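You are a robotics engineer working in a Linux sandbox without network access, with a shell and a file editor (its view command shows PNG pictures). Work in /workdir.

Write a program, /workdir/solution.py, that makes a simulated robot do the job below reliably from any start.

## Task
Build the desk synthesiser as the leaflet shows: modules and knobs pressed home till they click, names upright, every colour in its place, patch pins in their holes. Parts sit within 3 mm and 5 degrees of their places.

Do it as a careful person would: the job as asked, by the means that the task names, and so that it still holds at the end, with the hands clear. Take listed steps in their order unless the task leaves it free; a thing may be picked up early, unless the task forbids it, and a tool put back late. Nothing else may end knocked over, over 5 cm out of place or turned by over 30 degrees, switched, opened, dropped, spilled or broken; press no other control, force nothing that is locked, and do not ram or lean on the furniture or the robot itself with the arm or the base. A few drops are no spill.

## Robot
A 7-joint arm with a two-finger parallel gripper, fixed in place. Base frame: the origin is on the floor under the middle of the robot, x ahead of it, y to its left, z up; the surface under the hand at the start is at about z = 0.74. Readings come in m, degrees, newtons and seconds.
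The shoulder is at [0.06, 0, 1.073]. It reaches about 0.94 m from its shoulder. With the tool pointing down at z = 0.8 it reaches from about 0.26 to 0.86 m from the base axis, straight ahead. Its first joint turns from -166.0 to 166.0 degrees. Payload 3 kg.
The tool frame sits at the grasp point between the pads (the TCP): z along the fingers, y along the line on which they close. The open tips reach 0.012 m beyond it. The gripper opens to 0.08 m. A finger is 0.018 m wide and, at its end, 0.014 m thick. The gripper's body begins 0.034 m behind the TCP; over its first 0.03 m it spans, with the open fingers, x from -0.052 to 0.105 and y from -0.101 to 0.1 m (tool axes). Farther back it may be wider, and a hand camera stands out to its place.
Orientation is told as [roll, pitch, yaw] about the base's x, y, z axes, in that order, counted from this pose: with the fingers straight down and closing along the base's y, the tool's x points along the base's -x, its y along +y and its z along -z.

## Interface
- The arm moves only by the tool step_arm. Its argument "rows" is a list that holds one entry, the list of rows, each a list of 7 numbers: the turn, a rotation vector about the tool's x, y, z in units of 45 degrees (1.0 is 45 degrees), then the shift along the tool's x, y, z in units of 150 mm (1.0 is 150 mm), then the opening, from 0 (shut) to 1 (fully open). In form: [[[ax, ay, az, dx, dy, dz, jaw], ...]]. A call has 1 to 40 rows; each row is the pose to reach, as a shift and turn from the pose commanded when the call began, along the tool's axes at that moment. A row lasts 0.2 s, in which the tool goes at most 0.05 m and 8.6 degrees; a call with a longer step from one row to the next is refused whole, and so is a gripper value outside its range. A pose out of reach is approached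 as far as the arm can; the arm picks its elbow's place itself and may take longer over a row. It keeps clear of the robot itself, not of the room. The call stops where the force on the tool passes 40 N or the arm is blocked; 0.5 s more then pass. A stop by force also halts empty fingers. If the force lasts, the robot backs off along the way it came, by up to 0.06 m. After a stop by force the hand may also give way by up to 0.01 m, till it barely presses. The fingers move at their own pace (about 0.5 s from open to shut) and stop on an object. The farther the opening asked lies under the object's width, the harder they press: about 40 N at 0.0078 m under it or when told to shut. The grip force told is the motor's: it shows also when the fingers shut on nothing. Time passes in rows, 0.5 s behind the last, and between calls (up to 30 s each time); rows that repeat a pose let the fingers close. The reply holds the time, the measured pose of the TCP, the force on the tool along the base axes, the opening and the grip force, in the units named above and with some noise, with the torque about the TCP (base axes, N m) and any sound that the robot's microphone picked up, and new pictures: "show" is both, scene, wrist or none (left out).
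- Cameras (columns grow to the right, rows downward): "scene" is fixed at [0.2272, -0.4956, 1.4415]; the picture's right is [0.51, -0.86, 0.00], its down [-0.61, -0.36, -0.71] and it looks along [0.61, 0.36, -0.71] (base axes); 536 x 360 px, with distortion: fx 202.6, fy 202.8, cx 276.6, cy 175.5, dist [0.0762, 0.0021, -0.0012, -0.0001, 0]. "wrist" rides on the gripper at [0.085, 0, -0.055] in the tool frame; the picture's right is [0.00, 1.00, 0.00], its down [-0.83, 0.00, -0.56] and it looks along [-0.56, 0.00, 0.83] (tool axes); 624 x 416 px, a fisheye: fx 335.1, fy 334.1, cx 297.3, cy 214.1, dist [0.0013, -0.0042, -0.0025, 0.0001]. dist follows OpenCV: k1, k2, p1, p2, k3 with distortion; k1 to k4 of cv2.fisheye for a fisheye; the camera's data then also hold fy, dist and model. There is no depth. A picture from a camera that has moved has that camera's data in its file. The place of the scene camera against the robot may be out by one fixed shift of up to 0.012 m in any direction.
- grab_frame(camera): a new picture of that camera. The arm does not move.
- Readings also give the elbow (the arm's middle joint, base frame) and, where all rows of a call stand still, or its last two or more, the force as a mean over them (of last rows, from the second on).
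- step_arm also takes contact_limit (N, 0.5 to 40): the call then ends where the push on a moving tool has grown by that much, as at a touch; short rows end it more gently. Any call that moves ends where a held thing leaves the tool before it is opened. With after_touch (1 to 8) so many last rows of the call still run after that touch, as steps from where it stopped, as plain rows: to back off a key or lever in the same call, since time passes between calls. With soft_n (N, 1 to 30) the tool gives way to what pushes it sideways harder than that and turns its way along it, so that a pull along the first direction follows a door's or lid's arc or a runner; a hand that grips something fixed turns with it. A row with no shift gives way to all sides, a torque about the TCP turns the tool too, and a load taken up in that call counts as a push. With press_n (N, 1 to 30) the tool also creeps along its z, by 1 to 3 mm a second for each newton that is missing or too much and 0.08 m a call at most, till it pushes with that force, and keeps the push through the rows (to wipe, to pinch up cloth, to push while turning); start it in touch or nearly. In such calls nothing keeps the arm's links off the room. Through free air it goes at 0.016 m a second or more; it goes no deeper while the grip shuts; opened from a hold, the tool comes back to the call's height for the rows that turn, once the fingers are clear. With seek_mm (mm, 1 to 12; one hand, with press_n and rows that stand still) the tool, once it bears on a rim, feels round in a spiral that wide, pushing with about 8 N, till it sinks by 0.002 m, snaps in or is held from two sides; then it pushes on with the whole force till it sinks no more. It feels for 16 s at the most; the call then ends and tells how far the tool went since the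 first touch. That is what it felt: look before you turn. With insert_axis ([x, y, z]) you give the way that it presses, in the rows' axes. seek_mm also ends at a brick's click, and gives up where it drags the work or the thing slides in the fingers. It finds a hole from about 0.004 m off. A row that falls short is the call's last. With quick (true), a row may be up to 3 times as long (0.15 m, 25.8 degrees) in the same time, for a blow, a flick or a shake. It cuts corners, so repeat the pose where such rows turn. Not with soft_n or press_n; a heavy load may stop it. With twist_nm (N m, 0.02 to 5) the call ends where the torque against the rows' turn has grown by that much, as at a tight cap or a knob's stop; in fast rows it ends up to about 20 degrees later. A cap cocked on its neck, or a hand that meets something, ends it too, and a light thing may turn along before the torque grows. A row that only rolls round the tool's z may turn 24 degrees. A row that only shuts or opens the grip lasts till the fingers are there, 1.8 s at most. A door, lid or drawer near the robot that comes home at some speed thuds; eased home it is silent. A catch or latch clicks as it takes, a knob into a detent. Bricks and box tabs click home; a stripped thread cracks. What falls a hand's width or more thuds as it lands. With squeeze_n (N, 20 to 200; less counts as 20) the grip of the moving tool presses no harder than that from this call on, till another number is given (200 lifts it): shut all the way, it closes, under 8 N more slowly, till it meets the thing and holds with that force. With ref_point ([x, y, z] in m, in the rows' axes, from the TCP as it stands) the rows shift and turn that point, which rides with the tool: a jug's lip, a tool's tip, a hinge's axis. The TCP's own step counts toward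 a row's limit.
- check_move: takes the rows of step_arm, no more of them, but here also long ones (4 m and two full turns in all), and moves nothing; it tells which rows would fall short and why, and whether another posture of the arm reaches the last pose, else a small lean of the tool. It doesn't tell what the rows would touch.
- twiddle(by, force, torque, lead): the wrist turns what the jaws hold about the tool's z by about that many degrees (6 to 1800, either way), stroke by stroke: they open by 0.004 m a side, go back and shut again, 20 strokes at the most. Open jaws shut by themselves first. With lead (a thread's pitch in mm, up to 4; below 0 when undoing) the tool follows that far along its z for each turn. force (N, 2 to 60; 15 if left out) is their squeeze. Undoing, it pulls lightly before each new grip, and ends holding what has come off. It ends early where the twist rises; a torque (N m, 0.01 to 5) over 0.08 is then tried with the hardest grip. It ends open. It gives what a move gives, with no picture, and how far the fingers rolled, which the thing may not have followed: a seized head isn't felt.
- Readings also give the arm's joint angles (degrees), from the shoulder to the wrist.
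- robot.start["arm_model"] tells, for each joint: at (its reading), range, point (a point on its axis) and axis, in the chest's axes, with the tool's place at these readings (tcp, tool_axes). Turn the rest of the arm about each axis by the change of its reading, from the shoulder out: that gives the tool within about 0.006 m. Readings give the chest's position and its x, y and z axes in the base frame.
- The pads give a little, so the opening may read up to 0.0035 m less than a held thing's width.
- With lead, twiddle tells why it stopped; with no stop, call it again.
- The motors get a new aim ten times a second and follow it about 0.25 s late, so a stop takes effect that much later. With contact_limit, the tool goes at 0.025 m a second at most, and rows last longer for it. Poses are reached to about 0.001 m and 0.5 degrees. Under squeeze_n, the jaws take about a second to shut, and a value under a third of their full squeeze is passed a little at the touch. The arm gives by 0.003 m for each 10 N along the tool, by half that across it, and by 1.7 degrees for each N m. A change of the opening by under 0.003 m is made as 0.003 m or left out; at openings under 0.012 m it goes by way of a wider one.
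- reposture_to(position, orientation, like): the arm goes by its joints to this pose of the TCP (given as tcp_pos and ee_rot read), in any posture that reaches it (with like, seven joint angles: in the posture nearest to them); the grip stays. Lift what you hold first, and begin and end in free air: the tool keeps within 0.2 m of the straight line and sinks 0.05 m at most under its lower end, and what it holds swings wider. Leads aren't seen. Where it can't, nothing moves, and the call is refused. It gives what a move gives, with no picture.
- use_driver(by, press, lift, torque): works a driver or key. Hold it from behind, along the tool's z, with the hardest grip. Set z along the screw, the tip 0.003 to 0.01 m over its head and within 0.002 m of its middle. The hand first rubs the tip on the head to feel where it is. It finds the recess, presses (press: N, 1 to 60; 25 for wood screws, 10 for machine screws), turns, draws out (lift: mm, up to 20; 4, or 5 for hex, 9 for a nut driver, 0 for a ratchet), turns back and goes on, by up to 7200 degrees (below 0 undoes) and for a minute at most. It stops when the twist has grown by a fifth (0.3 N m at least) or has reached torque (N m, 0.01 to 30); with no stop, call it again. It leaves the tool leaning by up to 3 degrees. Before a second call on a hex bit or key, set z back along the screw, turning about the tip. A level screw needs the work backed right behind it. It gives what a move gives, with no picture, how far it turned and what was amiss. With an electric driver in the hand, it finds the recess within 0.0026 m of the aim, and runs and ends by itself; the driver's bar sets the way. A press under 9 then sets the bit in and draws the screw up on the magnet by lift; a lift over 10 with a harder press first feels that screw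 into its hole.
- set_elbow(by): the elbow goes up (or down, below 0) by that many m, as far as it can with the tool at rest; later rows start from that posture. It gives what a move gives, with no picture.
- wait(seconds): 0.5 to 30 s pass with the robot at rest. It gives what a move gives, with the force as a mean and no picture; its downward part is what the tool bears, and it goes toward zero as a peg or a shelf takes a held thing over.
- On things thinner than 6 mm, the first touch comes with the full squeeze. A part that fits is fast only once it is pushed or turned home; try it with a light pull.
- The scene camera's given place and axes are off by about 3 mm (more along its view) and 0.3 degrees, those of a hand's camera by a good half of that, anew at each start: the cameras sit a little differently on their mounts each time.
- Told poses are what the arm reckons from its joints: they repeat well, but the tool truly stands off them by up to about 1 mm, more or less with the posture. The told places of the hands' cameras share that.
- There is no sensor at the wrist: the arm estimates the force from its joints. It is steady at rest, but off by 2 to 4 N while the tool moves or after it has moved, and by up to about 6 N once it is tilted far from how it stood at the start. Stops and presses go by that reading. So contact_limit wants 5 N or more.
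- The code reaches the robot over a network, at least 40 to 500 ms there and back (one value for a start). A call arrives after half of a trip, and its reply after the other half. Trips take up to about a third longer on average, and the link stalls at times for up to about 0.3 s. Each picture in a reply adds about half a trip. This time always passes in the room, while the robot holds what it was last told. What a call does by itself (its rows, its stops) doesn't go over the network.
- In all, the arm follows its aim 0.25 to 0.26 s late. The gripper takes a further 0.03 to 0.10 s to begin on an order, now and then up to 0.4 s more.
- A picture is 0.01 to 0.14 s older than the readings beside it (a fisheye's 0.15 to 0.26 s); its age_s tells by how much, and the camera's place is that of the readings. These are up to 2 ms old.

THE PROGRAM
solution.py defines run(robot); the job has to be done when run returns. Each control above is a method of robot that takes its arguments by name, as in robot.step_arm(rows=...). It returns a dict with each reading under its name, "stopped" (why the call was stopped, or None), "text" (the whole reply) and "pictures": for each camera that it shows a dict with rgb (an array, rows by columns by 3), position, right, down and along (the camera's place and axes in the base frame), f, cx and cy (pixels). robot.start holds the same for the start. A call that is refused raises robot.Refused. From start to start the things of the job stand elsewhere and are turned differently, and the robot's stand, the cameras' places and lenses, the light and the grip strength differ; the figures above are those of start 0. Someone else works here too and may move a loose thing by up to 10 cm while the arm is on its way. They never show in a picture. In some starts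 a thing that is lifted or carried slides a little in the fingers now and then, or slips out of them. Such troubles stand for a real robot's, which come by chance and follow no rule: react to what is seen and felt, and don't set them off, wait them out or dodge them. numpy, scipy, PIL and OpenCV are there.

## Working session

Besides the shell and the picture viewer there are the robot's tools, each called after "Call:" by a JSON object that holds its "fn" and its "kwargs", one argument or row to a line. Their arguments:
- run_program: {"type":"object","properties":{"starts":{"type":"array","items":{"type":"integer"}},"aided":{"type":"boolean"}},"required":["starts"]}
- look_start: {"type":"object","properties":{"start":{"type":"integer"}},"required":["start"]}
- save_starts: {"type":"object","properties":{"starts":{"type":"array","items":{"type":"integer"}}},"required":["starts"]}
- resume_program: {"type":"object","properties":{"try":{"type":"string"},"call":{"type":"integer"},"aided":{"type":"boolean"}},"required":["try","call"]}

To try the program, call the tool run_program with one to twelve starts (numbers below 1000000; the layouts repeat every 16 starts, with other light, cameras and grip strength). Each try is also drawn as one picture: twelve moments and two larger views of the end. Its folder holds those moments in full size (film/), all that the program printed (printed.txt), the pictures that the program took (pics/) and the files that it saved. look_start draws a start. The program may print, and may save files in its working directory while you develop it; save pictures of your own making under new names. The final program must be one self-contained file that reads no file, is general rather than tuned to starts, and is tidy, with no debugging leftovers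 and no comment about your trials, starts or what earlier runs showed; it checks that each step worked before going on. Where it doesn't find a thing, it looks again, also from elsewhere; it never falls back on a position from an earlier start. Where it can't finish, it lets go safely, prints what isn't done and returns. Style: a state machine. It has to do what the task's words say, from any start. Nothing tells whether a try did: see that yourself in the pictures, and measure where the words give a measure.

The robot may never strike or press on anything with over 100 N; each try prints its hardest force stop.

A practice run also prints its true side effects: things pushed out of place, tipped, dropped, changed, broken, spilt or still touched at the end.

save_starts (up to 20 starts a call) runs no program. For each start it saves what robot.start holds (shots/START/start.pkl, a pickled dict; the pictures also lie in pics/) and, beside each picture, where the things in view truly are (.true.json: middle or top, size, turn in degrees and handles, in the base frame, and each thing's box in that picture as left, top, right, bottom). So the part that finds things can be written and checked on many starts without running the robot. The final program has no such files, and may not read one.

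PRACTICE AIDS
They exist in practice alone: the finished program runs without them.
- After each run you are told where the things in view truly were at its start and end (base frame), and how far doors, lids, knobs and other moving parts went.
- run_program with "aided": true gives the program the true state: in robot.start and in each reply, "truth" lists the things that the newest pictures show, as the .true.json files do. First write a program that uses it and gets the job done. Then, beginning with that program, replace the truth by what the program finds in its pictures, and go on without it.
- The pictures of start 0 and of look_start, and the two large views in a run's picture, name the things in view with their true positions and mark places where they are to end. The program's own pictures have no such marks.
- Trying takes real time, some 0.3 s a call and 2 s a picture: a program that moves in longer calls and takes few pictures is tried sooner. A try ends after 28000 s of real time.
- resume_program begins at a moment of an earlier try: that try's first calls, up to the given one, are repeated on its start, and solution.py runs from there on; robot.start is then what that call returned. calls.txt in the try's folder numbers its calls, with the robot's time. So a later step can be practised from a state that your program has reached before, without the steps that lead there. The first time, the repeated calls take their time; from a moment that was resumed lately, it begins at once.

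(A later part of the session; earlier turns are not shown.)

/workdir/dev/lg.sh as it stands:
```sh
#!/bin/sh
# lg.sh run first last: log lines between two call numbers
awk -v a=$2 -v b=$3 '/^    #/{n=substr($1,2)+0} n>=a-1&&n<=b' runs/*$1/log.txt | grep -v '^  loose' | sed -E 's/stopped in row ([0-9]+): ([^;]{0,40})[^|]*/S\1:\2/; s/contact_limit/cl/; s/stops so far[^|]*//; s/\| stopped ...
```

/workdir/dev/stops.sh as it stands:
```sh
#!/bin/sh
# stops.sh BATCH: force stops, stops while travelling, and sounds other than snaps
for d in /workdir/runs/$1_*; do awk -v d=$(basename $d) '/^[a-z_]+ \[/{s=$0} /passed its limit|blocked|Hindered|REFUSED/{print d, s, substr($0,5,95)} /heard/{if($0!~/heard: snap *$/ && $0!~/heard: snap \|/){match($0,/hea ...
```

Call:
{"fn": "run_program", "kwargs": {
  "starts": [125,126,127,128,129,130,131,132,133,134,135,136]
}}

```text
start 125: the program ran to its end; ended at 1066 s after 417 calls; force stops 0; side effects: none; picture: runs/030_start125/film.png
truly, at the start (base frame, m): synthesiser case middle [0.565, 0.35, 0.762], turned -44.0 degrees; patch pin middle [0.872, 0.261, 0.746], turned 53.0 degrees; patch pin middle [0.845, 0.099, 0.75], turned 50.0 degrees; patch pin middle [0.785, 0.17, 0.764], turned -45.0 degrees; patch pin middle [0.744, 0.352, 0.746], turned -85.0 degrees; patch pin middle [0.69, 0.013, 0.752], turned 100.0 degrees; patch pin middle [0.842, 0.319, 0.746], turned 147.0 degrees; oscillator module middle [0.35, 0.626, 0.769], turned -45.0 degrees; filter module middle [0.297, 0.467, 0.769], turned -45.0 degrees; envelope module middle [0.297, 0.679, 0.769], turned -45.0 degrees; echo module middle [0.233, 0.537, 0.769], turned -63.0 degrees; output module middle [0.403, 0.573, 0.769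], turned -45.0 degrees; round knob middle [0.673, 0.159, 0.754], turned 114.0 degrees; round knob middle [0.704, 0.088, 0.754], turned 45.0 degrees; round knob middle [0.906, 0.131, 0.748], turned -137.0 degrees; round knob middle [0.576, 0.195, 0.748], turned 114.0 degrees
truly, at the end (base frame, m): synthesiser case middle [0.565, 0.35, 0.762], turned -44.0 degrees; patch pin middle [0.662, 0.259, 0.783], turned -103.0 degrees; patch pin middle [0.644, 0.306, 0.783], turned -165.0 degrees; patch pin middle [0.63, 0.259, 0.783], turned -44.0 degrees; patch pin middle [0.647, 0.212, 0.783], turned -27.0 degrees; patch pin middle [0.598, 0.258, 0.783], turned 152.0 degrees; patch pin middle [0.692, 0.26, 0.783], turned -117.0 degrees; oscillator module middle [0.463, 0.448, 0.777], turned -43.0 degrees; filter module middle [0.496, 0.416, 0.777], turned -43.0 degrees; envelope module middle [0.529, 0.384, 0.777], turned -44.0 degrees; echo module middle [0.562, 0.353, 0.777], turned -43.0 degrees; output module middle [0.596, 0.321, 0.777], turned -43.0 degrees; round knob middle [0.486, 0.473, 0.793], turned 113.0 degrees; round knob middle [0.439, 0.423, 0.793], turned 46.0 degrees; round knob middle [0.519, 0.441, 0.793], turned 18.0 degrees; round knob middle [0.553, 0.409, 0.793], turned 124.0 degrees
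fitted 20 calls 418 real 1636 MB 453 pops 0 noentry@205 after_slip@245 after_slip@374

start 126: the program ran to its end; ended at 972 s after 401 calls; force stops 2, the hardest at 40 N; side effects: none; picture: runs/030_start126/film.png
truly, at the start (base frame, m): synthesiser case middle [0.531, 0.344, 0.762], turned -132.0 degrees; patch pin middle [0.8, 0.3, 0.746], turned 130.0 degrees; patch pin middle [0.844, -0.016, 0.746], turned 71.0 degrees; patch pin middle [0.885, 0.03, 0.746], turned -59.0 degrees; patch pin middle [0.721, 0.267, 0.746], turned 179.0 degrees; patch pin middle [0.805, -0.028, 0.746], turned 150.0 degrees; patch pin middle [0.832, 0.277, 0.746], turned -99.0 degrees; oscillator module middle [0.409, 0.609, 0.769], turned -35.0 degrees; filter module middle [0.383, 0.443, 0.769], turned -35.0 degrees; envelope module middle [0.348, 0.652, 0.769], turned -35.0 degrees; echo module middle [0.31, 0.495, 0.769], turned -50.0 degrees; output module middle [0.47, 0.565, 0.769], turned -35.0 degrees; round knob middle [0.674, 0.121, 0.748], turned -153.0 degrees; round knob middle [0.739, 0.053, 0.754], turned 45.0 degrees; round knob middle [0.724, -0.035, 0.754], turned 144.0 degrees; round knob middle [0.601, 0.085, 0.748], turned 11.0 degrees
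truly, at the end (base frame, m): synthesiser case middle [0.531, 0.344, 0.762], turned -132.0 degrees; patch pin middle [0.488, 0.264, 0.783], turned -169.0 degrees; patch pin middle [0.441, 0.246, 0.783], turned -162.0 degrees; patch pin middle [0.394, 0.26, 0.783], turned 164.0 degrees; patch pin middle [0.44, 0.278, 0.783], turned 158.0 degrees; patch pin middle [0.438, 0.308, 0.783], turned -147.0 degrees; patch pin middle [0.443, 0.215, 0.783], turned -87.0 degrees; oscillator module middle [0.626, 0.449, 0.777], turned -132.0 degrees; filter module middle [0.595, 0.415, 0.777], turned -132.0 degrees; envelope module middle [0.564, 0.381, 0.777], turned -132.0 degrees; echo module middle [0.533, 0.347, 0.777], turned -132.0 degrees; output module middle [0.502, 0.313, 0.777], turned -132.0 degrees; round knob middle [0.508, 0.37, 0.793], turned -151.0 degrees; round knob middle [0.57, 0.438, 0.793], turned 48.0 degrees; round knob middle [0.558, 0.324, 0.793], turned 131.0 degrees; round knob middle [0.601, 0.471, 0.793], turned 20.0 degrees
fitted 20 calls 402 real 1441 MB 454 pops 0 missed@100 gone@104 search_again@104

start 127: the program ran to its end; ended at 948 s after 374 calls; force stops 6, the hardest at 40 N; side effects: none; picture: runs/030_start127/film.png
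truly, at the start (base frame, m): synthesiser case middle [0.64, -0.135, 0.762], turned -90.0 degrees; patch pin middle [0.743, -0.24, 0.746], turned -33.0 degrees; patch pin middle [0.626, -0.513, 0.754], turned -165.0 degrees; patch pin middle [0.648, -0.437, 0.752], turned 162.0 degrees; patch pin middle [0.751, -0.31, 0.746], turned -127.0 degrees; patch pin middle [0.774, -0.498, 0.756], turned 97.0 degrees; patch pin middle [0.831, -0.32, 0.746], turned 36.0 degrees; oscillator module middle [0.69, 0.195, 0.769], turned -90.0 degrees; filter module middle [0.54, 0.12, 0.769], turned -90.0 degrees; envelope module middle [0.69, 0.27, 0.769], turned -90.0 degrees; echo module middle [0.54, 0.27, 0.769], turned -90.0 degrees; output module middle [0.69, 0.12, 0.769], turned -90.0 degrees; round knob middle [0.574, -0.373, 0.754], turned -132.0 degrees; round knob middle [0.56, -0.435, 0.754], turned 0.0 degrees; round knob middle [0.503, -0.456, 0.754], turned -80.0 degrees; round knob middle [0.459, -0.301, 0.748], turned 29.0 degrees
truly, at the end (base frame, m): synthesiser case middle [0.64, -0.135, 0.762], turned -90.0 degrees; patch pin middle [0.64, -0.267, 0.783], turned -161.0 degrees; patch pin middle [0.663, -0.223, 0.783], turned -176.0 degrees; patch pin middle [0.618, -0.244, 0.783], turned 63.0 degrees; patch pin middle [0.596, -0.289, 0.783], turned 169.0 degrees; patch pin middle [0.596, -0.223, 0.783], turned 158.0 degrees; patch pin middle [0.663, -0.288, 0.783], turned -165.0 degrees; oscillator module middle [0.64, 0.007, 0.777], turned -90.0 degrees; filter module middle [0.64, -0.039, 0.777], turned -90.0 degrees; envelope module middle [0.64, -0.085, 0.777], turned -90.0 degrees; echo module middle [0.64, -0.131, 0.777], turned -90.0 degrees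; output module middle [0.64, -0.177, 0.777], turned -90.0 degrees; round knob middle [0.674, 0.007, 0.793], turned -130.0 degrees; round knob middle [0.674, -0.084, 0.793], turned 1.0 degrees; round knob middle [0.674, -0.131, 0.793], turned -74.0 degrees; round knob middle [0.606, -0.039, 0.793], turned 17.0 degrees
fitted 20 calls 375 real 1435 MB 452 pops 0 missed@186 gone@189

start 128: the program ran to its end; ended at 1000 s after 404 calls; force stops 0; side effects: none; picture: runs/030_start128/film.png
truly, at the start (base frame, m): synthesiser case middle [0.468, 0.357, 0.762], turned -142.0 degrees; patch pin middle [0.766, 0.283, 0.746], turned 30.0 degrees; patch pin middle [0.868, 0.085, 0.746], turned -34.0 degrees; patch pin middle [0.798, 0.046, 0.749], turned 24.0 degrees; patch pin middle [0.774, 0.211, 0.752], turned 59.0 degrees; patch pin middle [0.859, 0.167, 0.746], turned -140.0 degrees; patch pin middle [0.861, 0.208, 0.746], turned 16.0 degrees; oscillator module middle [0.324, 0.59, 0.769], turned -48.0 degrees; filter module middle [0.264, 0.434, 0.769], turned -48.0 degrees; envelope module middle [0.274, 0.646, 0.769], turned -48.0 degrees; echo module middle [0.163, 0.544, 0.769], turned -48.0 degrees; output module middle [0.375, 0.535, 0.769], turned -48.0 degrees; round knob middle [0.624, 0.224, 0.748], turned 118.0 degrees; round knob middle [0.668, 0.053, 0.754], turned 45.0 degrees; round knob middle [0.616, 0.001, 0.754], turned -123.0 degrees; round knob middle [0.507, 0.128, 0.748], turned 110.0 degrees
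truly, at the end (base frame, m): synthesiser case middle [0.468, 0.357, 0.762], turned -142.0 degrees; patch pin middle [0.413, 0.286, 0.783], turned 175.0 degrees; patch pin middle [0.364, 0.276, 0.783], turned -157.0 degrees; patch pin middle [0.368, 0.307, 0.783], turned 158.0 degrees; patch pin middle [0.32, 0.297, 0.783], turned 53.0 degrees; patch pin middle [0.36, 0.245, 0.783], turned -39.0 degrees; patch pin middle [0.372, 0.337, 0.783], turned 40.0 degrees; oscillator module middle [0.581, 0.444, 0.777], turned -142.0 degrees; filter module middle [0.544, 0.415, 0.777], turned -142.0 degrees; envelope module middle [0.508, 0.387, 0.777], turned -142.0 degrees; echo module middle [0.472, 0.359, 0.777], turned -142.0 degrees; output module middle [0.435, 0.331, 0.777], turned -142.0 degrees; round knob middle [0.456, 0.304, 0.793], turned 92.0 degrees; round knob middle [0.56, 0.47, 0.793], turned 38.0 degrees; round knob middle [0.492, 0.332, 0.793], turned -121.0 degrees; round knob middle [0.529, 0.361, 0.793], turned 103.0 degrees
fitted 20 calls 405 real 1582 MB 453 pops 0 missed@316 missed@323 give_up_part@327 give_up_part@330

start 129: the program ran to its end; ended at 1074 s after 406 calls; force stops 2, the hardest at 40 N; side effects: none; picture: runs/030_start129/film.png
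truly, at the start (base frame, m): synthesiser case middle [0.517, 0.484, 0.762], turned -46.0 degrees; patch pin middle [0.723, 0.426, 0.746], turned 12.0 degrees; patch pin middle [0.739, 0.213, 0.752], turned 153.0 degrees; patch pin middle [0.767, 0.192, 0.752], turned 75.0 degrees; patch pin middle [0.775, 0.451, 0.746], turned -92.0 degrees; patch pin middle [0.649, 0.106, 0.754], turned 173.0 degrees; patch pin middle [0.691, 0.336, 0.752], turned 147.0 degrees; oscillator module middle [0.315, 0.732, 0.769], turned -45.0 degrees; filter module middle [0.262, 0.573, 0.769], turned -45.0 degrees; envelope module middle [0.262, 0.785, 0.769], turned -45.0 degrees; echo module middle [0.196, 0.631, 0.769], turned -13.0 degrees; output module middle [0.368, 0.679, 0.769], turned -45.0 degrees; round knob middle [0.528, 0.235, 0.748], turned -7.0 degrees; round knob middle [0.662, 0.17, 0.754], turned 102.0 degrees; round knob middle [0.882, 0.276, 0.748], turned 149.0 degrees; round knob middle [0.544, 0.301, 0.748], turned -81.0 degrees
truly, at the end (base frame, m): synthesiser case middle [0.517, 0.483, 0.762], turned -46.0 degrees; patch pin middle [0.594, 0.435, 0.783], turned -20.0 degrees; patch pin middle [0.609, 0.388, 0.783], turned -155.0 degrees; patch pin middle [0.578, 0.389, 0.783], turned 100.0 degrees; patch pin middle [0.593, 0.342, 0.783], turned -148.0 degrees; patch pin middle [0.64, 0.388, 0.783], turned -149.0 degrees; patch pin middle [0.547, 0.389, 0.783], turned 138.0 degrees; oscillator module middle [0.418, 0.585, 0.777], turned -46.0 degrees; filter module middle [0.45, 0.552, 0.777], turned -46.0 degrees; envelope module middle [0.482, 0.519, 0.777], turned -46.0 degrees; echo module middle [0.514, 0.486, 0.777], turned -46.0 degrees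; output module middle [0.546, 0.453, 0.777], turned -46.0 degrees; round knob middle [0.571, 0.477, 0.793], turned -14.0 degrees; round knob middle [0.393, 0.562, 0.793], turned 105.0 degrees; round knob middle [0.458, 0.496, 0.793], turned 166.0 degrees; round knob middle [0.506, 0.543, 0.793], turned -72.0 degrees
fitted 20 calls 407 real 1583 MB 453 pops 0 noentry@151

start 130: the program ran to its end; ended at 1469 s after 523 calls; force stops 0; side effects: none; picture: runs/030_start130/film.png
truly, at the start (base frame, m): synthesiser case middle [0.439, 0.305, 0.762], turned -122.0 degrees; patch pin middle [0.745, 0.26, 0.746], turned 27.0 degrees; patch pin middle [0.805, 0.057, 0.746], turned 130.0 degrees; patch pin middle [0.761, -0.039, 0.746], turned 85.0 degrees; patch pin middle [0.761, 0.197, 0.746], turned -73.0 degrees; patch pin middle [0.695, 0.194, 0.755], turned 150.0 degrees; oscillator module middle [0.301, 0.565, 0.769], turned -48.0 degrees; filter module middle [0.241, 0.408, 0.769], turned -48.0 degrees; envelope module middle [0.25, 0.62, 0.769], turned -48.0 degrees; echo module middle [0.177, 0.49, 0.769], turned -167.0 degrees; output module middle [0.351, 0.509, 0.769], turned -48.0 degrees; round knob middle [0.556, 0.041, 0.754], turned -174.0 degrees; round knob middle [0.587, -0.075, 0.748], turned -27.0 degrees; round knob middle [0.644, -0.073, 0.754], turned 97.0 degrees; round knob middle [0.66, 0.111, 0.754], turned 166.0 degrees; round knob middle [0.632, -0.008, 0.754], turned 42.0 degrees
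truly, at the end (base frame, m): synthesiser case middle [0.44, 0.305, 0.762], turned -122.0 degrees; patch pin middle [0.411, 0.218, 0.783], turned 176.0 degrees; patch pin middle [0.369, 0.193, 0.783], turned 175.0 degrees; patch pin middle [0.362, 0.223, 0.783], turned -121.0 degrees; patch pin middle [0.319, 0.198, 0.783], turned -167.0 degrees; patch pin middle [0.376, 0.163, 0.783], turned -107.0 degrees; patch pin middle [0.355, 0.254, 0.783], turned -106.0 degrees; oscillator module middle [0.516, 0.425, 0.777], turned -122.0 degrees; filter module middle [0.491, 0.386, 0.777], turned -123.0 degrees; envelope module middle [0.466, 0.347, 0.777], turned -122.0 degrees; echo module middle [0.442, 0.308, 0.777], turned -122.0 degrees; output module middle [0.417, 0.269, 0.777], turned -122.0 degrees; round knob middle [0.446, 0.251, 0.793], turned -166.0 degrees; round knob middle [0.495, 0.329, 0.793], turned 31.0 degrees; round knob middle [0.438, 0.365, 0.793], turned 117.0 degrees; round knob middle [0.462, 0.404, 0.793], turned 130.0 degrees
truly, parts that move: kitchen scale tare button slides from 0 (shut) to 2 (open) mm: -0 at the start, -0 to -0 on the way, -0 at the end
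fitted 20 calls 524 real 2289 MB 453 pops 0 search_again@254 gone@262 search_again@262 gone@272 search_again@272 gone@277 search_again@277 gone@283 search_again@283 search_again@303 gone@307 search_again@307 gone@311 gone@314 search_again@314 gone@321 search_again@321 gone@329 search_again@329 gone@335 search_again@335 gone@341 search_again@448 unwind@449 gone@457

start 131: the program ran to its end; ended at 917 s after 380 calls; force stops 0; side effects: none; picture: runs/030_start131/film.png
truly, at the start (base frame, m): synthesiser case middle [0.504, 0.364, 0.762], turned 134.0 degrees; patch pin middle [0.757, 0.251, 0.754], turned 139.0 degrees; patch pin middle [0.785, 0.073, 0.746], turned 160.0 degrees; patch pin middle [0.743, 0.306, 0.746], turned 36.0 degrees; patch pin middle [0.785, 0.17, 0.764], turned -45.0 degrees; patch pin middle [0.823, 0.252, 0.746], turned 1.0 degrees; oscillator module middle [0.279, 0.626, 0.769], turned -45.0 degrees; filter module middle [0.226, 0.467, 0.769], turned -45.0 degrees; envelope module middle [0.226, 0.679, 0.769], turned -45.0 degrees; echo module middle [0.158, 0.547, 0.769], turned 82.0 degrees; output module middle [0.332, 0.573, 0.769], turned -45.0 degrees; round knob middle [0.505, 0.19, 0.748], turned -142.0 degrees; round knob middle [0.842, 0.176, 0.748], turned 98.0 degrees; round knob middle [0.62, -0.001, 0.754], turned 57.0 degrees; round knob middle [0.545, 0.174, 0.748], turned -112.0 degrees; round knob middle [0.606, 0.039, 0.754], turned -175.0 degrees
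truly, at the end (base frame, m): synthesiser case middle [0.504, 0.364, 0.762], turned 134.0 degrees; patch pin middle [0.413, 0.459, 0.783], turned -45.0 degrees; patch pin middle [0.427, 0.412, 0.783], turned -168.0 degrees; patch pin middle [0.43, 0.506, 0.783], turned 82.0 degrees; patch pin middle [0.444, 0.459, 0.783], turned -90.0 degrees; patch pin middle [0.475, 0.458, 0.783], turned -76.0 degrees; patch pin middle [0.381, 0.46, 0.783], turned 45.0 degrees; oscillator module middle [0.602, 0.261, 0.777], turned 133.0 degrees; filter module middle [0.57, 0.294, 0.777], turned 133.0 degrees; envelope module middle [0.538, 0.328, 0.777], turned 134.0 degrees; echo module middle [0.506, 0.361, 0.777], turned 134.0 degrees; output module middle [0.475, 0.394, 0.777], turned 133.0 degrees; round knob middle [0.45, 0.371, 0.793], turned -143.0 degrees; round knob middle [0.626, 0.285, 0.793], turned 117.0 degrees; round knob middle [0.563, 0.351, 0.793], turned 55.0 degrees; round knob middle [0.513, 0.304, 0.793], turned -115.0 degrees
fitted 20 calls 381 real 1372 MB 452 pops 0 missed@135 gone@137

start 132: the program ran to its end; ended at 931 s after 356 calls; force stops 0; side effects: none; picture: runs/030_start132/film.png
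truly, at the start (base frame, m): synthesiser case middle [0.494, 0.369, 0.762], turned -44.0 degrees; patch pin middle [0.718, 0.281, 0.752], turned 135.0 degrees; patch pin middle [0.788, 0.076, 0.746], turned -144.0 degrees; patch pin middle [0.73, 0.173, 0.752], turned 57.0 degrees; patch pin middle [0.707, 0.445, 0.746], turned 37.0 degrees; patch pin middle [0.848, 0.213, 0.752], turned 37.0 degrees; patch pin middle [0.733, 0.327, 0.756], turned -146.0 degrees; oscillator module middle [0.315, 0.661, 0.769], turned -45.0 degrees; filter module middle [0.262, 0.502, 0.769], turned -45.0 degrees; envelope module middle [0.262, 0.714, 0.769], turned -45.0 degrees; echo module middle [0.161, 0.571, 0.769], turned 14.0 degrees; output module middle [0.368, 0.608, 0.769], turned -45.0 degrees; round knob middle [0.646, 0.204, 0.754], turned -10.0 degrees; round knob middle [0.668, 0.124, 0.754], turned 45.0 degrees; round knob middle [0.672, 0.069, 0.754], turned 88.0 degrees; round knob middle [0.504, 0.182, 0.748], turned 170.0 degrees
truly, at the end (base frame, m): synthesiser case middle [0.494, 0.369, 0.762], turned -44.0 degrees; patch pin middle [0.59, 0.278, 0.783], turned -119.0 degrees; patch pin middle [0.573, 0.324, 0.783], turned -147.0 degrees; patch pin middle [0.559, 0.277, 0.783], turned 166.0 degrees; patch pin middle [0.575, 0.23, 0.783], turned -163.0 degrees; patch pin middle [0.621, 0.278, 0.783], turned -121.0 degrees; patch pin middle [0.527, 0.276, 0.783], turned -131.0 degrees; oscillator module middle [0.392, 0.467, 0.777], turned -44.0 degrees; filter module middle [0.425, 0.435, 0.777], turned -44.0 degrees; envelope module middle [0.458, 0.403, 0.777], turned -44.0 degrees; echo module middle [0.491, 0.371, 0.777], turned -44.0 degrees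; output module middle [0.525, 0.34, 0.777], turned -44.0 degrees; round knob middle [0.548, 0.364, 0.793], turned -12.0 degrees; round knob middle [0.401, 0.41, 0.793], turned 46.0 degrees; round knob middle [0.515, 0.396, 0.793], turned 90.0 degrees; round knob middle [0.482, 0.428, 0.793], turned 167.0 degrees
fitted 20 calls 357 real 1376 MB 451 pops 0

start 133: the program ran to its end; ended at 1043 s after 417 calls; force stops 0; side effects: none; picture: runs/030_start133/film.png
truly, at the start (base frame, m): synthesiser case middle [0.481, 0.347, 0.762], turned 69.0 degrees; patch pin middle [0.734, 0.297, 0.746], turned -174.0 degrees; patch pin middle [0.855, 0.085, 0.746], turned 135.0 degrees; patch pin middle [0.81, 0.052, 0.746], turned -18.0 degrees; patch pin middle [0.703, 0.261, 0.746], turned 84.0 degrees; patch pin middle [0.696, -0.002, 0.752], turned -20.0 degrees; patch pin middle [0.822, 0.252, 0.746], turned -117.0 degrees; oscillator module middle [0.32, 0.597, 0.769], turned -43.0 degrees; filter module middle [0.273, 0.436, 0.769], turned -43.0 degrees; envelope module middle [0.265, 0.648, 0.769], turned -43.0 degrees; echo module middle [0.186, 0.507, 0.769], turned -46.0 degrees; output module middle [0.375, 0.546, 0.769], turned -43.0 degrees; round knob middle [0.501, 0.085, 0.748], turned -30.0 degrees; round knob middle [0.654, 0.059, 0.754], turned 155.0 degrees; round knob middle [0.703, -0.098, 0.748], turned -123.0 degrees; round knob middle [0.59, 0.18, 0.748], turned -27.0 degrees
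truly, at the end (base frame, m): synthesiser case middle [0.481, 0.347, 0.762], turned 69.0 degrees; patch pin middle [0.529, 0.47, 0.783], turned -88.0 degrees; patch pin middle [0.493, 0.436, 0.783], turned -19.0 degrees; patch pin middle [0.579, 0.474, 0.783], turned -40.0 degrees; patch pin middle [0.542, 0.44, 0.783], turned -97.0 degrees; patch pin middle [0.516, 0.498, 0.783], turned -142.0 degrees; patch pin middle [0.554, 0.412, 0.783], turned 125.0 degrees; oscillator module middle [0.429, 0.214, 0.777], turned 69.0 degrees; filter module middle [0.446, 0.257, 0.777], turned 69.0 degrees; envelope module middle [0.463, 0.3, 0.777], turned 68.0 degrees; echo module middle [0.479, 0.343, 0.777], turned 69.0 degrees; output module middle [0.496, 0.386, 0.777], turned 69.0 degrees; round knob middle [0.397, 0.227, 0.793], turned -32.0 degrees; round knob middle [0.461, 0.202, 0.793], turned 152.0 degrees; round knob middle [0.494, 0.288, 0.793], turned -142.0 degrees; round knob middle [0.431, 0.313, 0.793], turned -31.0 degrees
truly, parts that move: kitchen scale tare button slides from 0 (shut) to 2 (open) mm: -0 at the start, -0 to -0 on the way, -0 at the end
fitted 20 calls 418 real 1533 MB 453 pops 0 after_slip@103 after_slip@348 after_slip@389

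start 134: the program ran to its end; ended at 1011 s after 417 calls; force stops 4, the hardest at 40 N; side effects: none; picture: runs/030_start134/film.png
truly, at the start (base frame, m): synthesiser case middle [0.443, 0.308, 0.762], turned -46.0 degrees; patch pin middle [0.722, 0.238, 0.746], turned -109.0 degrees; patch pin middle [0.785, 0.06, 0.746], turned -3.0 degrees; patch pin middle [0.719, 0.04, 0.746], turned 166.0 degrees; patch pin middle [0.673, 0.239, 0.754], turned 70.0 degrees; patch pin middle [0.799, 0.19, 0.746], turned 10.0 degrees; patch pin middle [0.625, 0.3, 0.746], turned -161.0 degrees; oscillator module middle [0.264, 0.606, 0.769], turned -45.0 degrees; filter module middle [0.21, 0.447, 0.769], turned -45.0 degrees; envelope module middle [0.211, 0.659, 0.769], turned -45.0 degrees; echo module middle [0.118, 0.541, 0.77], turned -100.0 degrees; output module middle [0.317, 0.553, 0.769], turned -45.0 degrees; round knob middle [0.616, 0.1, 0.754], turned -168.0 degrees; round knob middle [0.598, 0.053, 0.754], turned 45.0 degrees; round knob middle [0.527, -0.016, 0.748], turned 57.0 degrees; round knob middle [0.447, 0.096, 0.748], turned -146.0 degrees
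truly, at the end (base frame, m): synthesiser case middle [0.443, 0.308, 0.762], turned -46.0 degrees; patch pin middle [0.535, 0.214, 0.783], turned -179.0 degrees; patch pin middle [0.52, 0.261, 0.783], turned -106.0 degrees; patch pin middle [0.519, 0.166, 0.783], turned -93.0 degrees; patch pin middle [0.504, 0.214, 0.783], turned 140.0 degrees; patch pin middle [0.566, 0.213, 0.783], turned -90.0 degrees; patch pin middle [0.473, 0.214, 0.783], turned 92.0 degrees; oscillator module middle [0.343, 0.409, 0.777], turned -45.0 degrees; filter module middle [0.375, 0.377, 0.777], turned -46.0 degrees; envelope module middle [0.408, 0.344, 0.777], turned -46.0 degrees; echo module middle [0.44, 0.311, 0.777], turned -45.0 degrees; output module middle [0.472, 0.278, 0.777], turned -46.0 degrees; round knob middle [0.367, 0.433, 0.793], turned -165.0 degrees; round knob middle [0.319, 0.386, 0.793], turned 45.0 degrees; round knob middle [0.383, 0.32, 0.793], turned 59.0 degrees; round knob middle [0.351, 0.353, 0.793], turned -152.0 degrees
truly, parts that move: kitchen scale tare button slides from 0 (shut) to 2 (open) mm: -0 at the start, -0 to -0 on the way, -0 at the end; heated propagator warmth selector turns from 0 (shut) to 150 (open) degrees: 0 at the start, 0 to 0 on the way, 0 at the end
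fitted 20 calls 418 real 1663 MB 451 pops 1 missed@295 missed@306 give_up_part@310

start 135: the program ran to its end; ended at 944 s after 398 calls; force stops 3, the hardest at 40 N; side effects: none; picture: runs/030_start135/film.png
truly, at the start (base frame, m): synthesiser case middle [0.309, 0.431, 0.762], turned 51.0 degrees; patch pin middle [0.581, 0.285, 0.752], turned 135.0 degrees; patch pin middle [0.66, 0.068, 0.746], turned 122.0 degrees; patch pin middle [0.658, 0.142, 0.756], turned 151.0 degrees; patch pin middle [0.546, 0.396, 0.746], turned -8.0 degrees; patch pin middle [0.679, 0.205, 0.764], turned -45.0 degrees; patch pin middle [0.506, 0.367, 0.746], turned 136.0 degrees; oscillator module middle [0.202, 0.7, 0.769], turned -44.0 degrees; filter module middle [0.151, 0.54, 0.769], turned -44.0 degrees; envelope module middle [0.148, 0.752, 0.769], turned -44.0 degrees; echo module middle [0.042, 0.622, 0.769], turned -41.0 degrees; output module middle [0.256, 0.647, 0.769], turned -44.0 degrees; round knob middle [0.446, 0.098, 0.754], turned 29.0 degrees; round knob middle [0.532, 0.036, 0.754], turned 163.0 degrees; round knob middle [0.732, 0.17, 0.748], turned 37.0 degrees; round knob middle [0.451, 0.219, 0.748], turned -6.0 degrees
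truly, at the end (base frame, m): synthesiser case middle [0.309, 0.43, 0.762], turned 52.0 degrees; patch pin middle [0.391, 0.533, 0.783], turned -118.0 degrees; patch pin middle [0.346, 0.512, 0.783], turned -19.0 degrees; patch pin middle [0.394, 0.502, 0.783], turned -179.0 degrees; patch pin middle [0.438, 0.523, 0.783], turned -96.0 degrees; patch pin middle [0.386, 0.564, 0.783], turned -25.0 degrees; patch pin middle [0.398, 0.471, 0.783], turned -145.0 degrees; oscillator module middle [0.22, 0.318, 0.777], turned 52.0 degrees; filter module middle [0.249, 0.354, 0.777], turned 52.0 degrees; envelope module middle [0.278, 0.39, 0.777], turned 52.0 degrees; echo module middle [0.306, 0.426, 0.777], turned 52.0 degrees; output module middle [0.335, 0.462, 0.777], turned 52.0 degrees; round knob middle [0.194, 0.339, 0.793], turned 31.0 degrees; round knob middle [0.247, 0.297, 0.793], turned 170.0 degrees; round knob middle [0.222, 0.375, 0.793], turned -55.0 degrees; round knob middle [0.251, 0.412, 0.793], turned -5.0 degrees
fitted 20 calls 399 real 1602 MB 451 pops 0 unwind@33 missed@236 gone@238

start 136: the program ran to its end; ended at 912 s after 375 calls; force stops 0; side effects: none; picture: runs/030_start136/film.png
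truly, at the start (base frame, m): synthesiser case middle [0.481, 0.405, 0.762], turned -102.0 degrees; patch pin middle [0.752, 0.343, 0.746], turned 115.0 degrees; patch pin middle [0.732, 0.147, 0.752], turned -94.0 degrees; patch pin middle [0.759, 0.157, 0.752], turned -121.0 degrees; patch pin middle [0.699, 0.351, 0.746], turned -28.0 degrees; patch pin middle [0.82, 0.205, 0.764], turned -45.0 degrees; patch pin middle [0.737, 0.386, 0.746], turned -63.0 degrees; oscillator module middle [0.335, 0.683, 0.769], turned -46.0 degrees; filter module middle [0.28, 0.525, 0.769], turned -46.0 degrees; envelope module middle [0.283, 0.737, 0.769], turned -46.0 degrees; echo module middle [0.175, 0.632, 0.769], turned -46.0 degrees; output module middle [0.387, 0.629, 0.769], turned -46.0 degrees; round knob middle [0.663, 0.174, 0.754], turned 69.0 degrees; round knob middle [0.689, 0.119, 0.754], turned 99.0 degrees; round knob middle [0.651, 0.0, 0.748], turned 97.0 degrees; round knob middle [0.633, 0.159, 0.754], turned 45.0 degrees
truly, at the end (base frame, m): synthesiser case middle [0.481, 0.404, 0.762], turned -102.0 degrees; patch pin middle [0.453, 0.275, 0.783], turned -156.0 degrees; patch pin middle [0.484, 0.314, 0.783], turned -147.0 degrees; patch pin middle [0.437, 0.301, 0.783], turned -149.0 degrees; patch pin middle [0.406, 0.263, 0.783], turned 103.0 degrees; patch pin middle [0.47, 0.249, 0.783], turned -12.0 degrees; patch pin middle [0.419, 0.328, 0.783], turned -124.0 degrees; oscillator module middle [0.511, 0.543, 0.777], turned -102.0 degrees; filter module middle [0.501, 0.498, 0.777], turned -102.0 degrees; envelope module middle [0.492, 0.453, 0.777], turned -102.0 degrees; echo module middle [0.482, 0.408, 0.777], turned -102.0 degrees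; output module middle [0.472, 0.363, 0.777], turned -102.0 degrees; round knob middle [0.544, 0.536, 0.793], turned 74.0 degrees; round knob middle [0.525, 0.446, 0.793], turned 110.0 degrees; round knob middle [0.458, 0.46, 0.793], turned 123.0 degrees; round knob middle [0.478, 0.55, 0.793], turned 48.0 degrees
fitted 20 calls 376 real 1366 MB 450 pops 2 missed@339 gone@341 search_again@341
```

```bash
cd /workdir && diff -r src src_029 && echo same; sh dev/lg.sh 030_start130 250 345 130 | grep -v '^    #' | grep -v 'tray \[' | cut -c1-130 | head -90; grep -n 'loose' runs/030_start130/log.txt | head -22 | cut -c1-120
```

```text
same
  held off[-0.0003 -0.     -0.0005]
check [red pin in A1 try 1]
  case [  0.4389   0.3037   0.78   237.6882] mount [-0.0001  0.0003  0.0014 -0.0011 -0.0011  0.0022]
choose [red pin in A1 try 1]
  part red pin [0.7479 0.2531 0.746 ] ax[-0.45  0.89  0.  ] q0.77 f0
search_again [red pin in C2 try 0]
choose [red pin in C2 try 0]
  part red pin [0.8095 0.0612 0.746 ] ax[-0.79 -0.62 -0.  ] q0.71 f0
inspect [red pin in C2 try 0]
  part red pin [0.8095 0.0612 0.746 ] ax[-0.79 -0.62 -0.  ] q0.71 f0
choose [red pin in C2 try 1]
  part red pin [0.8095 0.0612 0.746 ] ax[-0.79 -0.62 -0.  ] q0.71 f0
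search_again [red pin in C2 try 1]
choose [red pin in C2 try 1]
  part red pin [0.809  0.0607 0.746 ] ax[-0.75 -0.66 -0.  ] q0.72 f0
inspect [red pin in C2 try 1]
  part red pin [0.809  0.0607 0.746 ] ax[-0.75 -0.66 -0.  ] q0.72 f0
choose [red pin in C2 try 2]
  part red pin [0.809  0.0607 0.746 ] ax[-0.75 -0.66 -0.  ] q0.72 f0
search_again [red pin in C2 try 2]
choose [red pin in C2 try 2]
  part red pin [0.8099 0.0615 0.746 ] ax[-0.78 -0.63 -0.  ] q0.73 f0
inspect [red pin in C2 try 2]
  part red pin [0.8099 0.0615 0.746 ] ax[-0.78 -0.63 -0.  ] q0.73 f0
choose [red pin in C2 try 3]
  part red pin [0.8099 0.0615 0.746 ] ax[-0.78 -0.63 -0.  ] q0.73 f0
search_again [red pin in C2 try 3]
choose [red pin in C2 try 3]
  part red pin [0.8093 0.0613 0.746 ] ax[-0.76 -0.65 -0.  ] q0.73 f0
inspect [red pin in C2 try 3]
  part red pin [0.8093 0.0613 0.746 ] ax[-0.76 -0.65 -0.  ] q0.73 f0
choose [red pin in C2 try 4]
  part red pin [0.8093 0.0613 0.746 ] ax[-0.76 -0.65 -0.  ] q0.73 f0
search_again [red pin in C2 try 4]
  cpu 9
choose [red pin in C2 try 7]
  part red pin [0.8093 0.0613 0.746 ] ax[-0.76 -0.65 -0.  ] q0.73 f0
search_again [red pin in C2 try 7]
choose [red pin in C2 try 7]
  part red pin [0.8099 0.0621 0.746 ] ax[-0.77 -0.64 -0.  ] q0.72 f0
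inspect [red pin in C2 try 7]
  part red pin [0.8099 0.0621 0.746 ] ax[-0.77 -0.64 -0.  ] q0.72 f0
choose [red pin in C2 try 8]
  part red pin [0.8099 0.0621 0.746 ] ax[-0.77 -0.64 -0.  ] q0.72 f0
search_again [red pin in C2 try 8]
choose [red pin in C2 try 8]
  part red pin [0.809  0.0602 0.746 ] ax[-0.73 -0.69 -0.  ] q0.70 f0
inspect [red pin in C2 try 8]
  part red pin [0.809  0.0602 0.746 ] ax[-0.73 -0.69 -0.  ] q0.70 f0
choose [red pin in C2 try 9]
  part red pin [ 0.7382 -0.1308  0.746 ] ax[0.6 0.8 0. ] q0.47 f0
inspect [red pin in C2 try 9]
  part red pin [ 0.7382 -0.1308  0.746 ] ax[0.6 0.8 0. ] q0.47 f0
choose [red pin in C2 try 10]
  part red pin [ 0.7382 -0.1308  0.746 ] ax[0.6 0.8 0. ] q0.47 f0
search_again [red pin in C2 try 10]
choose [red pin in C2 try 10]
  part red pin [0.8095 0.0613 0.746 ] ax[-0.71 -0.7  -0.  ] q0.70 f0
inspect [red pin in C2 try 10]
  part red pin [0.8095 0.0613 0.746 ] ax[-0.71 -0.7  -0.  ] q0.70 f0
choose [red pin in C2 try 11]
  part red pin [0.8095 0.0613 0.746 ] ax[-0.71 -0.7  -0.  ] q0.70 f0
search_again [red pin in C2 try 11]
choose [red pin in C2 try 11]
  part red pin [0.809 0.061 0.746] ax[-0.76 -0.65 -0.  ] q0.74 f0
inspect [red pin in C2 try 11]
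  part red pin [0.809 0.061 0.746] ax[-0.76 -0.65 -0.  ] q0.74 f0
choose [red pin in C2 try 12]
  part red pin [0.809 0.061 0.746] ax[-0.76 -0.65 -0.  ] q0.74 f0
search_again [red pin in C2 try 12]
choose [red pin in C2 try 12]
  part red pin [ 0.7567 -0.1203  0.746 ] ax[-0.55  0.84  0.  ] q0.42 f0
inspect [red pin in C2 try 12]
  part red pin [ 0.7567 -0.1203  0.746 ] ax[-0.55  0.84  0.  ] q0.42 f0
choose [red pin in C2 try 13]
  part red pin [ 0.7567 -0.1203  0.746 ] ax[-0.55  0.84  0.  ] q0.42 f0
search_again [red pin in C2 try 13]
choose [red pin in C2 try 13]
  part red pin [0.8093 0.0613 0.746 ] ax[-0.79 -0.62 -0.  ] q0.73 f0
inspect [red pin in C2 try 13]
  part red pin [0.8093 0.0613 0.746 ] ax[-0.79 -0.62 -0.  ] q0.73 f0
choose [red pin in C2 try 14]
  part yellow pin [ 0.7668 -0.0405  0.746 ] ax[-1.    0.07 -0.  ] q0.69 f0
inspect [yellow pin in B3 try 0]
  part yellow pin [ 0.7663 -0.041   0.746 ] ax[-1.   0.1 -0. ] q0.72 f0
plan [yellow pin in B3 try 1]
  grasp [ 0.7636 -0.0395  0.7553] yaw 330 tilt -24 bank 0 open 0.030 c[ 0.0009 -0.      0.0098] lean -114 v1.65 -> None
grip [yellow pin in B3 try 1]
40:  loose black knob [0.6594 0.1097 0.7545] ax[-0. -0. -1.] q0.64 f0
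41:  loose black knob [ 0.6322 -0.0103  0.7545] ax[-0. -0. -1.] q0.62 f0
42:  loose black knob [ 0.5874 -0.0762  0.7485] ax[-0. -0. -1.] q0.60 f0
43:  loose cream knob [0.4659 0.0637 0.7485] ax[-0. -0. -1.] q0.68 f0
44:  loose cream knob [ 0.6445 -0.0745  0.7545] ax[-0. -0. -1.] q0.58 f0
45:  loose cream knob [0.7279 0.019  0.7545] ax[-0. -0. -1.] q0.53 f0
46:  loose red knob [ 0.6731 -0.0042  0.7545] ax[-0. -0. -1.] q0.78 f0
47:  loose red knob [0.668  0.0515 0.7545] ax[-0. -0. -1.] q0.78 f0
48:  loose red knob [0.5554 0.0398 0.7545] ax[-0. -0. -1.] q0.74 f0
49:  loose red knob [0.8093 0.0606 0.748 ] ax[0.76 0.65 0.  ] q0.72 f0
50:  loose black module [0.3506 0.5094 0.7713] ax[-0. -0. -1.] q0.70 f0 slant 0 yaw 42
51:  loose blue module [0.2396 0.408  0.774 ] ax[-0. -0. -1.] q0.73 f0 slant 0 yaw 43
52:  loose green module [0.1755 0.4885 0.7727] ax[-0. -0. -1.] q0.70 f0 slant 0 yaw -76
53:  loose orange module [0.2493 0.6186 0.7765] ax[-0.06  0.04 -1.  ] q0.70 f0 slant 4 yaw 42
54:  loose silver module [0.2993 0.5643 0.7748] ax[-0. -0. -1.] q0.70 f0 slant 0 yaw 42
55:  loose green pin [0.8219 0.096  0.7531] ax[-0.9   0.4  -0.16] q0.71 f0
56:  loose green pin [0.6986 0.1978 0.755 ] ax[-0.47 -0.88 -0.  ] q0.68 f0
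57:  loose red pin [0.7476 0.2523 0.746 ] ax[-0.45  0.89  0.  ] q0.75 f0
58:  loose yellow pin [0.7543 0.1927 0.746 ] ax[0.96 0.29 0.  ] q0.64 f0
59:  loose yellow pin [ 0.7673 -0.0409  0.746 ] ax[-1.    0.09 -0.  ] q0.62 f0
454:  loose green pin [0.8219 0.096  0.7531] ax[-0.9   0.4  -0.16] q0.71 f0
455:  loose green pin [0.7027 0.195  0.752 ] ax[-0.72 -0.69 -0.  ] q0.58 f0
```

```bash
cd /workdir && sh dev/stops.sh 030 | cut -c1-170; sh dev/lg.sh 030_start128 306 345 140 | grep -v 'step n[0-9]*  *\(PIC \)*t'
```

```text
030_start126 insert [echo module try 1] #83 step n6 press_n=28.0 t261 [0.5329, 0.3478, 0.795] F[1.2, -0.4, 2.5] w0.0087 stopped in row 
030_start126 insert [output module try 3] #114 step n6 press_n=28.0 t331 [0.502, 0.3134, 0.795] F[-0.3, 0.2, 3.2] w0.0087 stopped in row 
030_start127 insert [oscillator module try 1] #53 step n6 press_n=28.0 t169 [0.6396, 0.0077, 0.7952] F[-2.8, 0.3, 1.7] w0.0087 stopped in row
030_start127 insert [filter module try 1] #65 step n6 press_n=28.0 t200 [0.6396, -0.0384, 0.7979] F[0.5, 0.4, 0.9] w0.0087 stopped in row
030_start127 insert [output module try 1] #104 step n6 press_n=28.0 t293 [0.6401, -0.1758, 0.8004] F[-4.8, 0.3, 1.5] w0.0087 stopped in r
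030_start127 insert [lower knob of the envelope module try 3] #198 step n6 press_n=28.0 t513 [0.6072, -0.0848, 0.8013] F[-3.5, -2.2, -0.1] w0.0149 stopped in
030_start127 insert [upper knob of the echo module try 1] #210 step n6 press_n=28.0 t542 [0.6742, -0.1298, 0.7963] F[-2.0, 0.6, 0.3] w0.0149 stopped in r
030_start127 grip [yellow pin in B3 try 1] #278 step n3  t705 [0.6442, -0.437, 0.7582] F[-1.8, -0.7, 0.7] w0.0325 stopped in row 1: the fo
030_start129 insert [oscillator module try 1] #50 step n6 press_n=28.0 t168 [0.4191, 0.5863, 0.7946] F[-1.3, -2.2, 2.1] w0.0088 stopped in ro
030_start129 insert [lower knob of the echo module try 1] #245 step n6 press_n=28.0 t676 [0.4909, 0.4621, 0.7964] F[-2.9, 0.3, 0.5] w0.0151 stopped in ro
030_start134 insert [envelope module try 1] #75 step n6 press_n=28.0 t231 [0.4072, 0.344, 0.7946] F[-0.9, -0.7, 0.8] w0.0087 stopped in row
030_start134 insert [output module try 1] #104 step n6 press_n=28.0 t298 [0.4716, 0.2785, 0.7947] F[-0.7, -0.3, 0.6] w0.0087 stopped in r
030_start134 insert [lower knob of the filter module try 1] #156 heard: pop | stops so far: 2, the hardes
030_start134 insert [lower knob of the filter module try 1] #157 heard: snap, snap | stops so far: 2, the
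030_start134 insert [upper knob of the envelope module try 1] #173 step n6 press_n=28.0 t454 [0.4378, 0.3676, 0.7983] F[-0.1, -0.9, 1.0] w0.0152 stopped in r
030_start134 insert [lower knob of the envelope module try 1] #188 step n6 press_n=28.0 t486 [0.3803, 0.3177, 0.7961] F[1.3, -0.8, 1.0] w0.0149 stopped in ro
030_start135 insert [oscillator module try 1] #60 step n6 press_n=28.0 t162 [0.2203, 0.3187, 0.7954] F[2.4, 0.5, 0.5] w0.0088 stopped in row 
030_start135 insert [filter module try 1] #74 step n6 press_n=28.0 t189 [0.2489, 0.3545, 0.7949] F[0.6, 0.4, 1.4] w0.0088 stopped in row 
030_start135 insert [upper knob of the envelope module try 1] #209 step n6 press_n=28.0 t501 [0.2524, 0.4115, 0.7966] F[0.9, -1.5, -0.7] w0.0151 stopped in r
030_start136 insert [upper knob of the envelope module try 1] #175 heard: pop | stopped in row 3: it sank a
030_start136 insert [upper knob of the envelope module try 1] #176 heard: snap, snap
030_start136 insert [upper knob of the echo module try 1] #204 heard: pop | stopped in row 3: it sank a
030_start136 insert [upper knob of the echo module try 1] #205 heard: snap, snap
    #305 step n5 cl=8.0 t746 [0.3612, 0.3118, 0.7989] F[-2.4, 1.5, 1.5] w0.0106  
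  held off[-0.0002 -0.      0.0002]
check [yellow pin in B3 try 2]
  case [  0.4694   0.3555   0.78   217.8323] mount [ 0.0004  0.0001  0.0002 -0.0022  0.0014  0.0006]
choose [yellow pin in B3 try 2]
  part yellow pin [0.7807 0.205  0.752 ] ax[-0.79  0.62  0.  ] q0.65 f0
inspect [yellow pin in D4 try 0]
  part yellow pin [0.7799 0.2057 0.752 ] ax[-0.79  0.61  0.  ] q0.70 f0
plan [yellow pin in D4 try 1]
  grasp [0.7793 0.2141 0.7617] yaw 405 tilt 0 bank 0 open 0.043 c[ 0.0055 -0.0064  0.0097] lean -90 v1.44 -> None
grip [yellow pin in D4 try 1]
    #312 step n5 cl=8.0 t770 [0.7791, 0.2141, 0.7611] F[-0.6, 0.0, -0.4] w0.0429  
inspect [yellow pin in D4 try 1]
  tray shifted [-0.0031 -0.0023  0.      0.7534]
  part yellow pin [0.7737 0.2073 0.752 ] ax[-0.82  0.58  0.  ] q0.67 f1
plan [yellow pin in D4 try 2]
  grasp [0.7712 0.2139 0.761 ] yaw 405 tilt -16 bank 0 open 0.043 c[ 0.0053 -0.0064  0.0078] lean -106 v1.06 -> None
grip [yellow pin in D4 try 2]
    #319 step n5 cl=8.0 t787 [0.7712, 0.2136, 0.7609] F[-1.5, -0.8, 1.0] w0.0427  
inspect [yellow pin in D4 try 2]
    #324 set_ n0  t798 [0.7155, 0.1946, 0.8819] F[-0.6, 0.6, 0.0] w0.0801  out of reach, approached as far as the arm can: row 1
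  part yellow pin [0.7664 0.2067 0.752 ] ax[-0.75  0.66  0.  ] q0.72 f2
plan [yellow pin in D4 try 3]
give_up_part [yellow pin in D4 try 3]
choose [yellow pin in D4 try 3]
  part yellow pin [0.7664 0.2067 0.752 ] ax[-0.75  0.66  0.  ] q0.72 f3
inspect [yellow pin in D4 try 3]
  part yellow pin [0.7661 0.2072 0.752 ] ax[-0.7   0.72  0.  ] q0.64 f3
plan [yellow pin in D4 try 4]
give_up_part [yellow pin in D4 try 4]
choose [yellow pin in D4 try 4]
  part yellow pin [0.7661 0.2072 0.752 ] ax[-0.7   0.72  0.  ] q0.64 f4
inspect [yellow pin in D4 try 4]
  part yellow pin [0.7664 0.2075 0.752 ] ax[-0.72  0.69  0.  ] q0.68 f4
plan [yellow pin in D4 try 5]
  grasp [0.7668 0.2172 0.7617] yaw 405 tilt 0 bank 0 open 0.043 c[ 0.0071 -0.0065  0.0097] lean -90 v1.04 -> None
grip [yellow pin in D4 try 5]
    #333 step n5 cl=8.0 t827 [0.7665, 0.2172, 0.7616] F[-0.1, -0.6, 1.0] w0.0429  
set_down [yellow pin in D4 try 5]
    #337 step n3 cl=8.0 t835 [0.5988, 0.0502, 0.7627] F[-0.2, -0.3, 1.1] w0.0321  
inspect [yellow pin in D4 try 5]
  part yellow pin [0.606  0.0422 0.752 ] ax[-0.98 -0.17 -0.  ] q0.70 f0
plan [yellow pin in D4 try 6]
  grasp [0.6139 0.0436 0.7613] yaw 10 tilt 50 bank 0 open 0.022 c[-0.002   0.      0.0121] lean -40 v1.79 -> [0.3208 0.2958 0.79  ]
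grip [yellow pin in D4 try 6]
    #343 step n4 cl=8.0 t847 [0.6141, 0.0434, 0.7617] F[0.8, -1.5, 0.6] w0.022  
insert [yellow pin in D4 try 6]
```

```bash
cd /workdir && ls && wc -l src/*.py && ls runs | tail -30
```

```text
__pycache__
dev
pics
runs
shots
solution.py
src
src_018
src_022
src_025
src_026
src_029
start0
v
   148 src/10_base.py
   242 src/20_arm.py
   313 src/30_view.py
   399 src/35_parts.py
   305 src/40_room.py
   307 src/45_plan.py
   274 src/48_hand.py
   398 src/50_job.py
  2386 total
026_start109
026_start110
026_start111
026_start112
026_start113
026_start119
027_start110
028_start107
029_start114
029_start115
029_start116
029_start117
029_start118
029_start120
029_start121
029_start122
029_start123
029_start124
030_start125
030_start126
030_start127
030_start128
030_start129
030_start130
030_start131
030_start132
030_start133
030_start134
030_start135
030_start136
```

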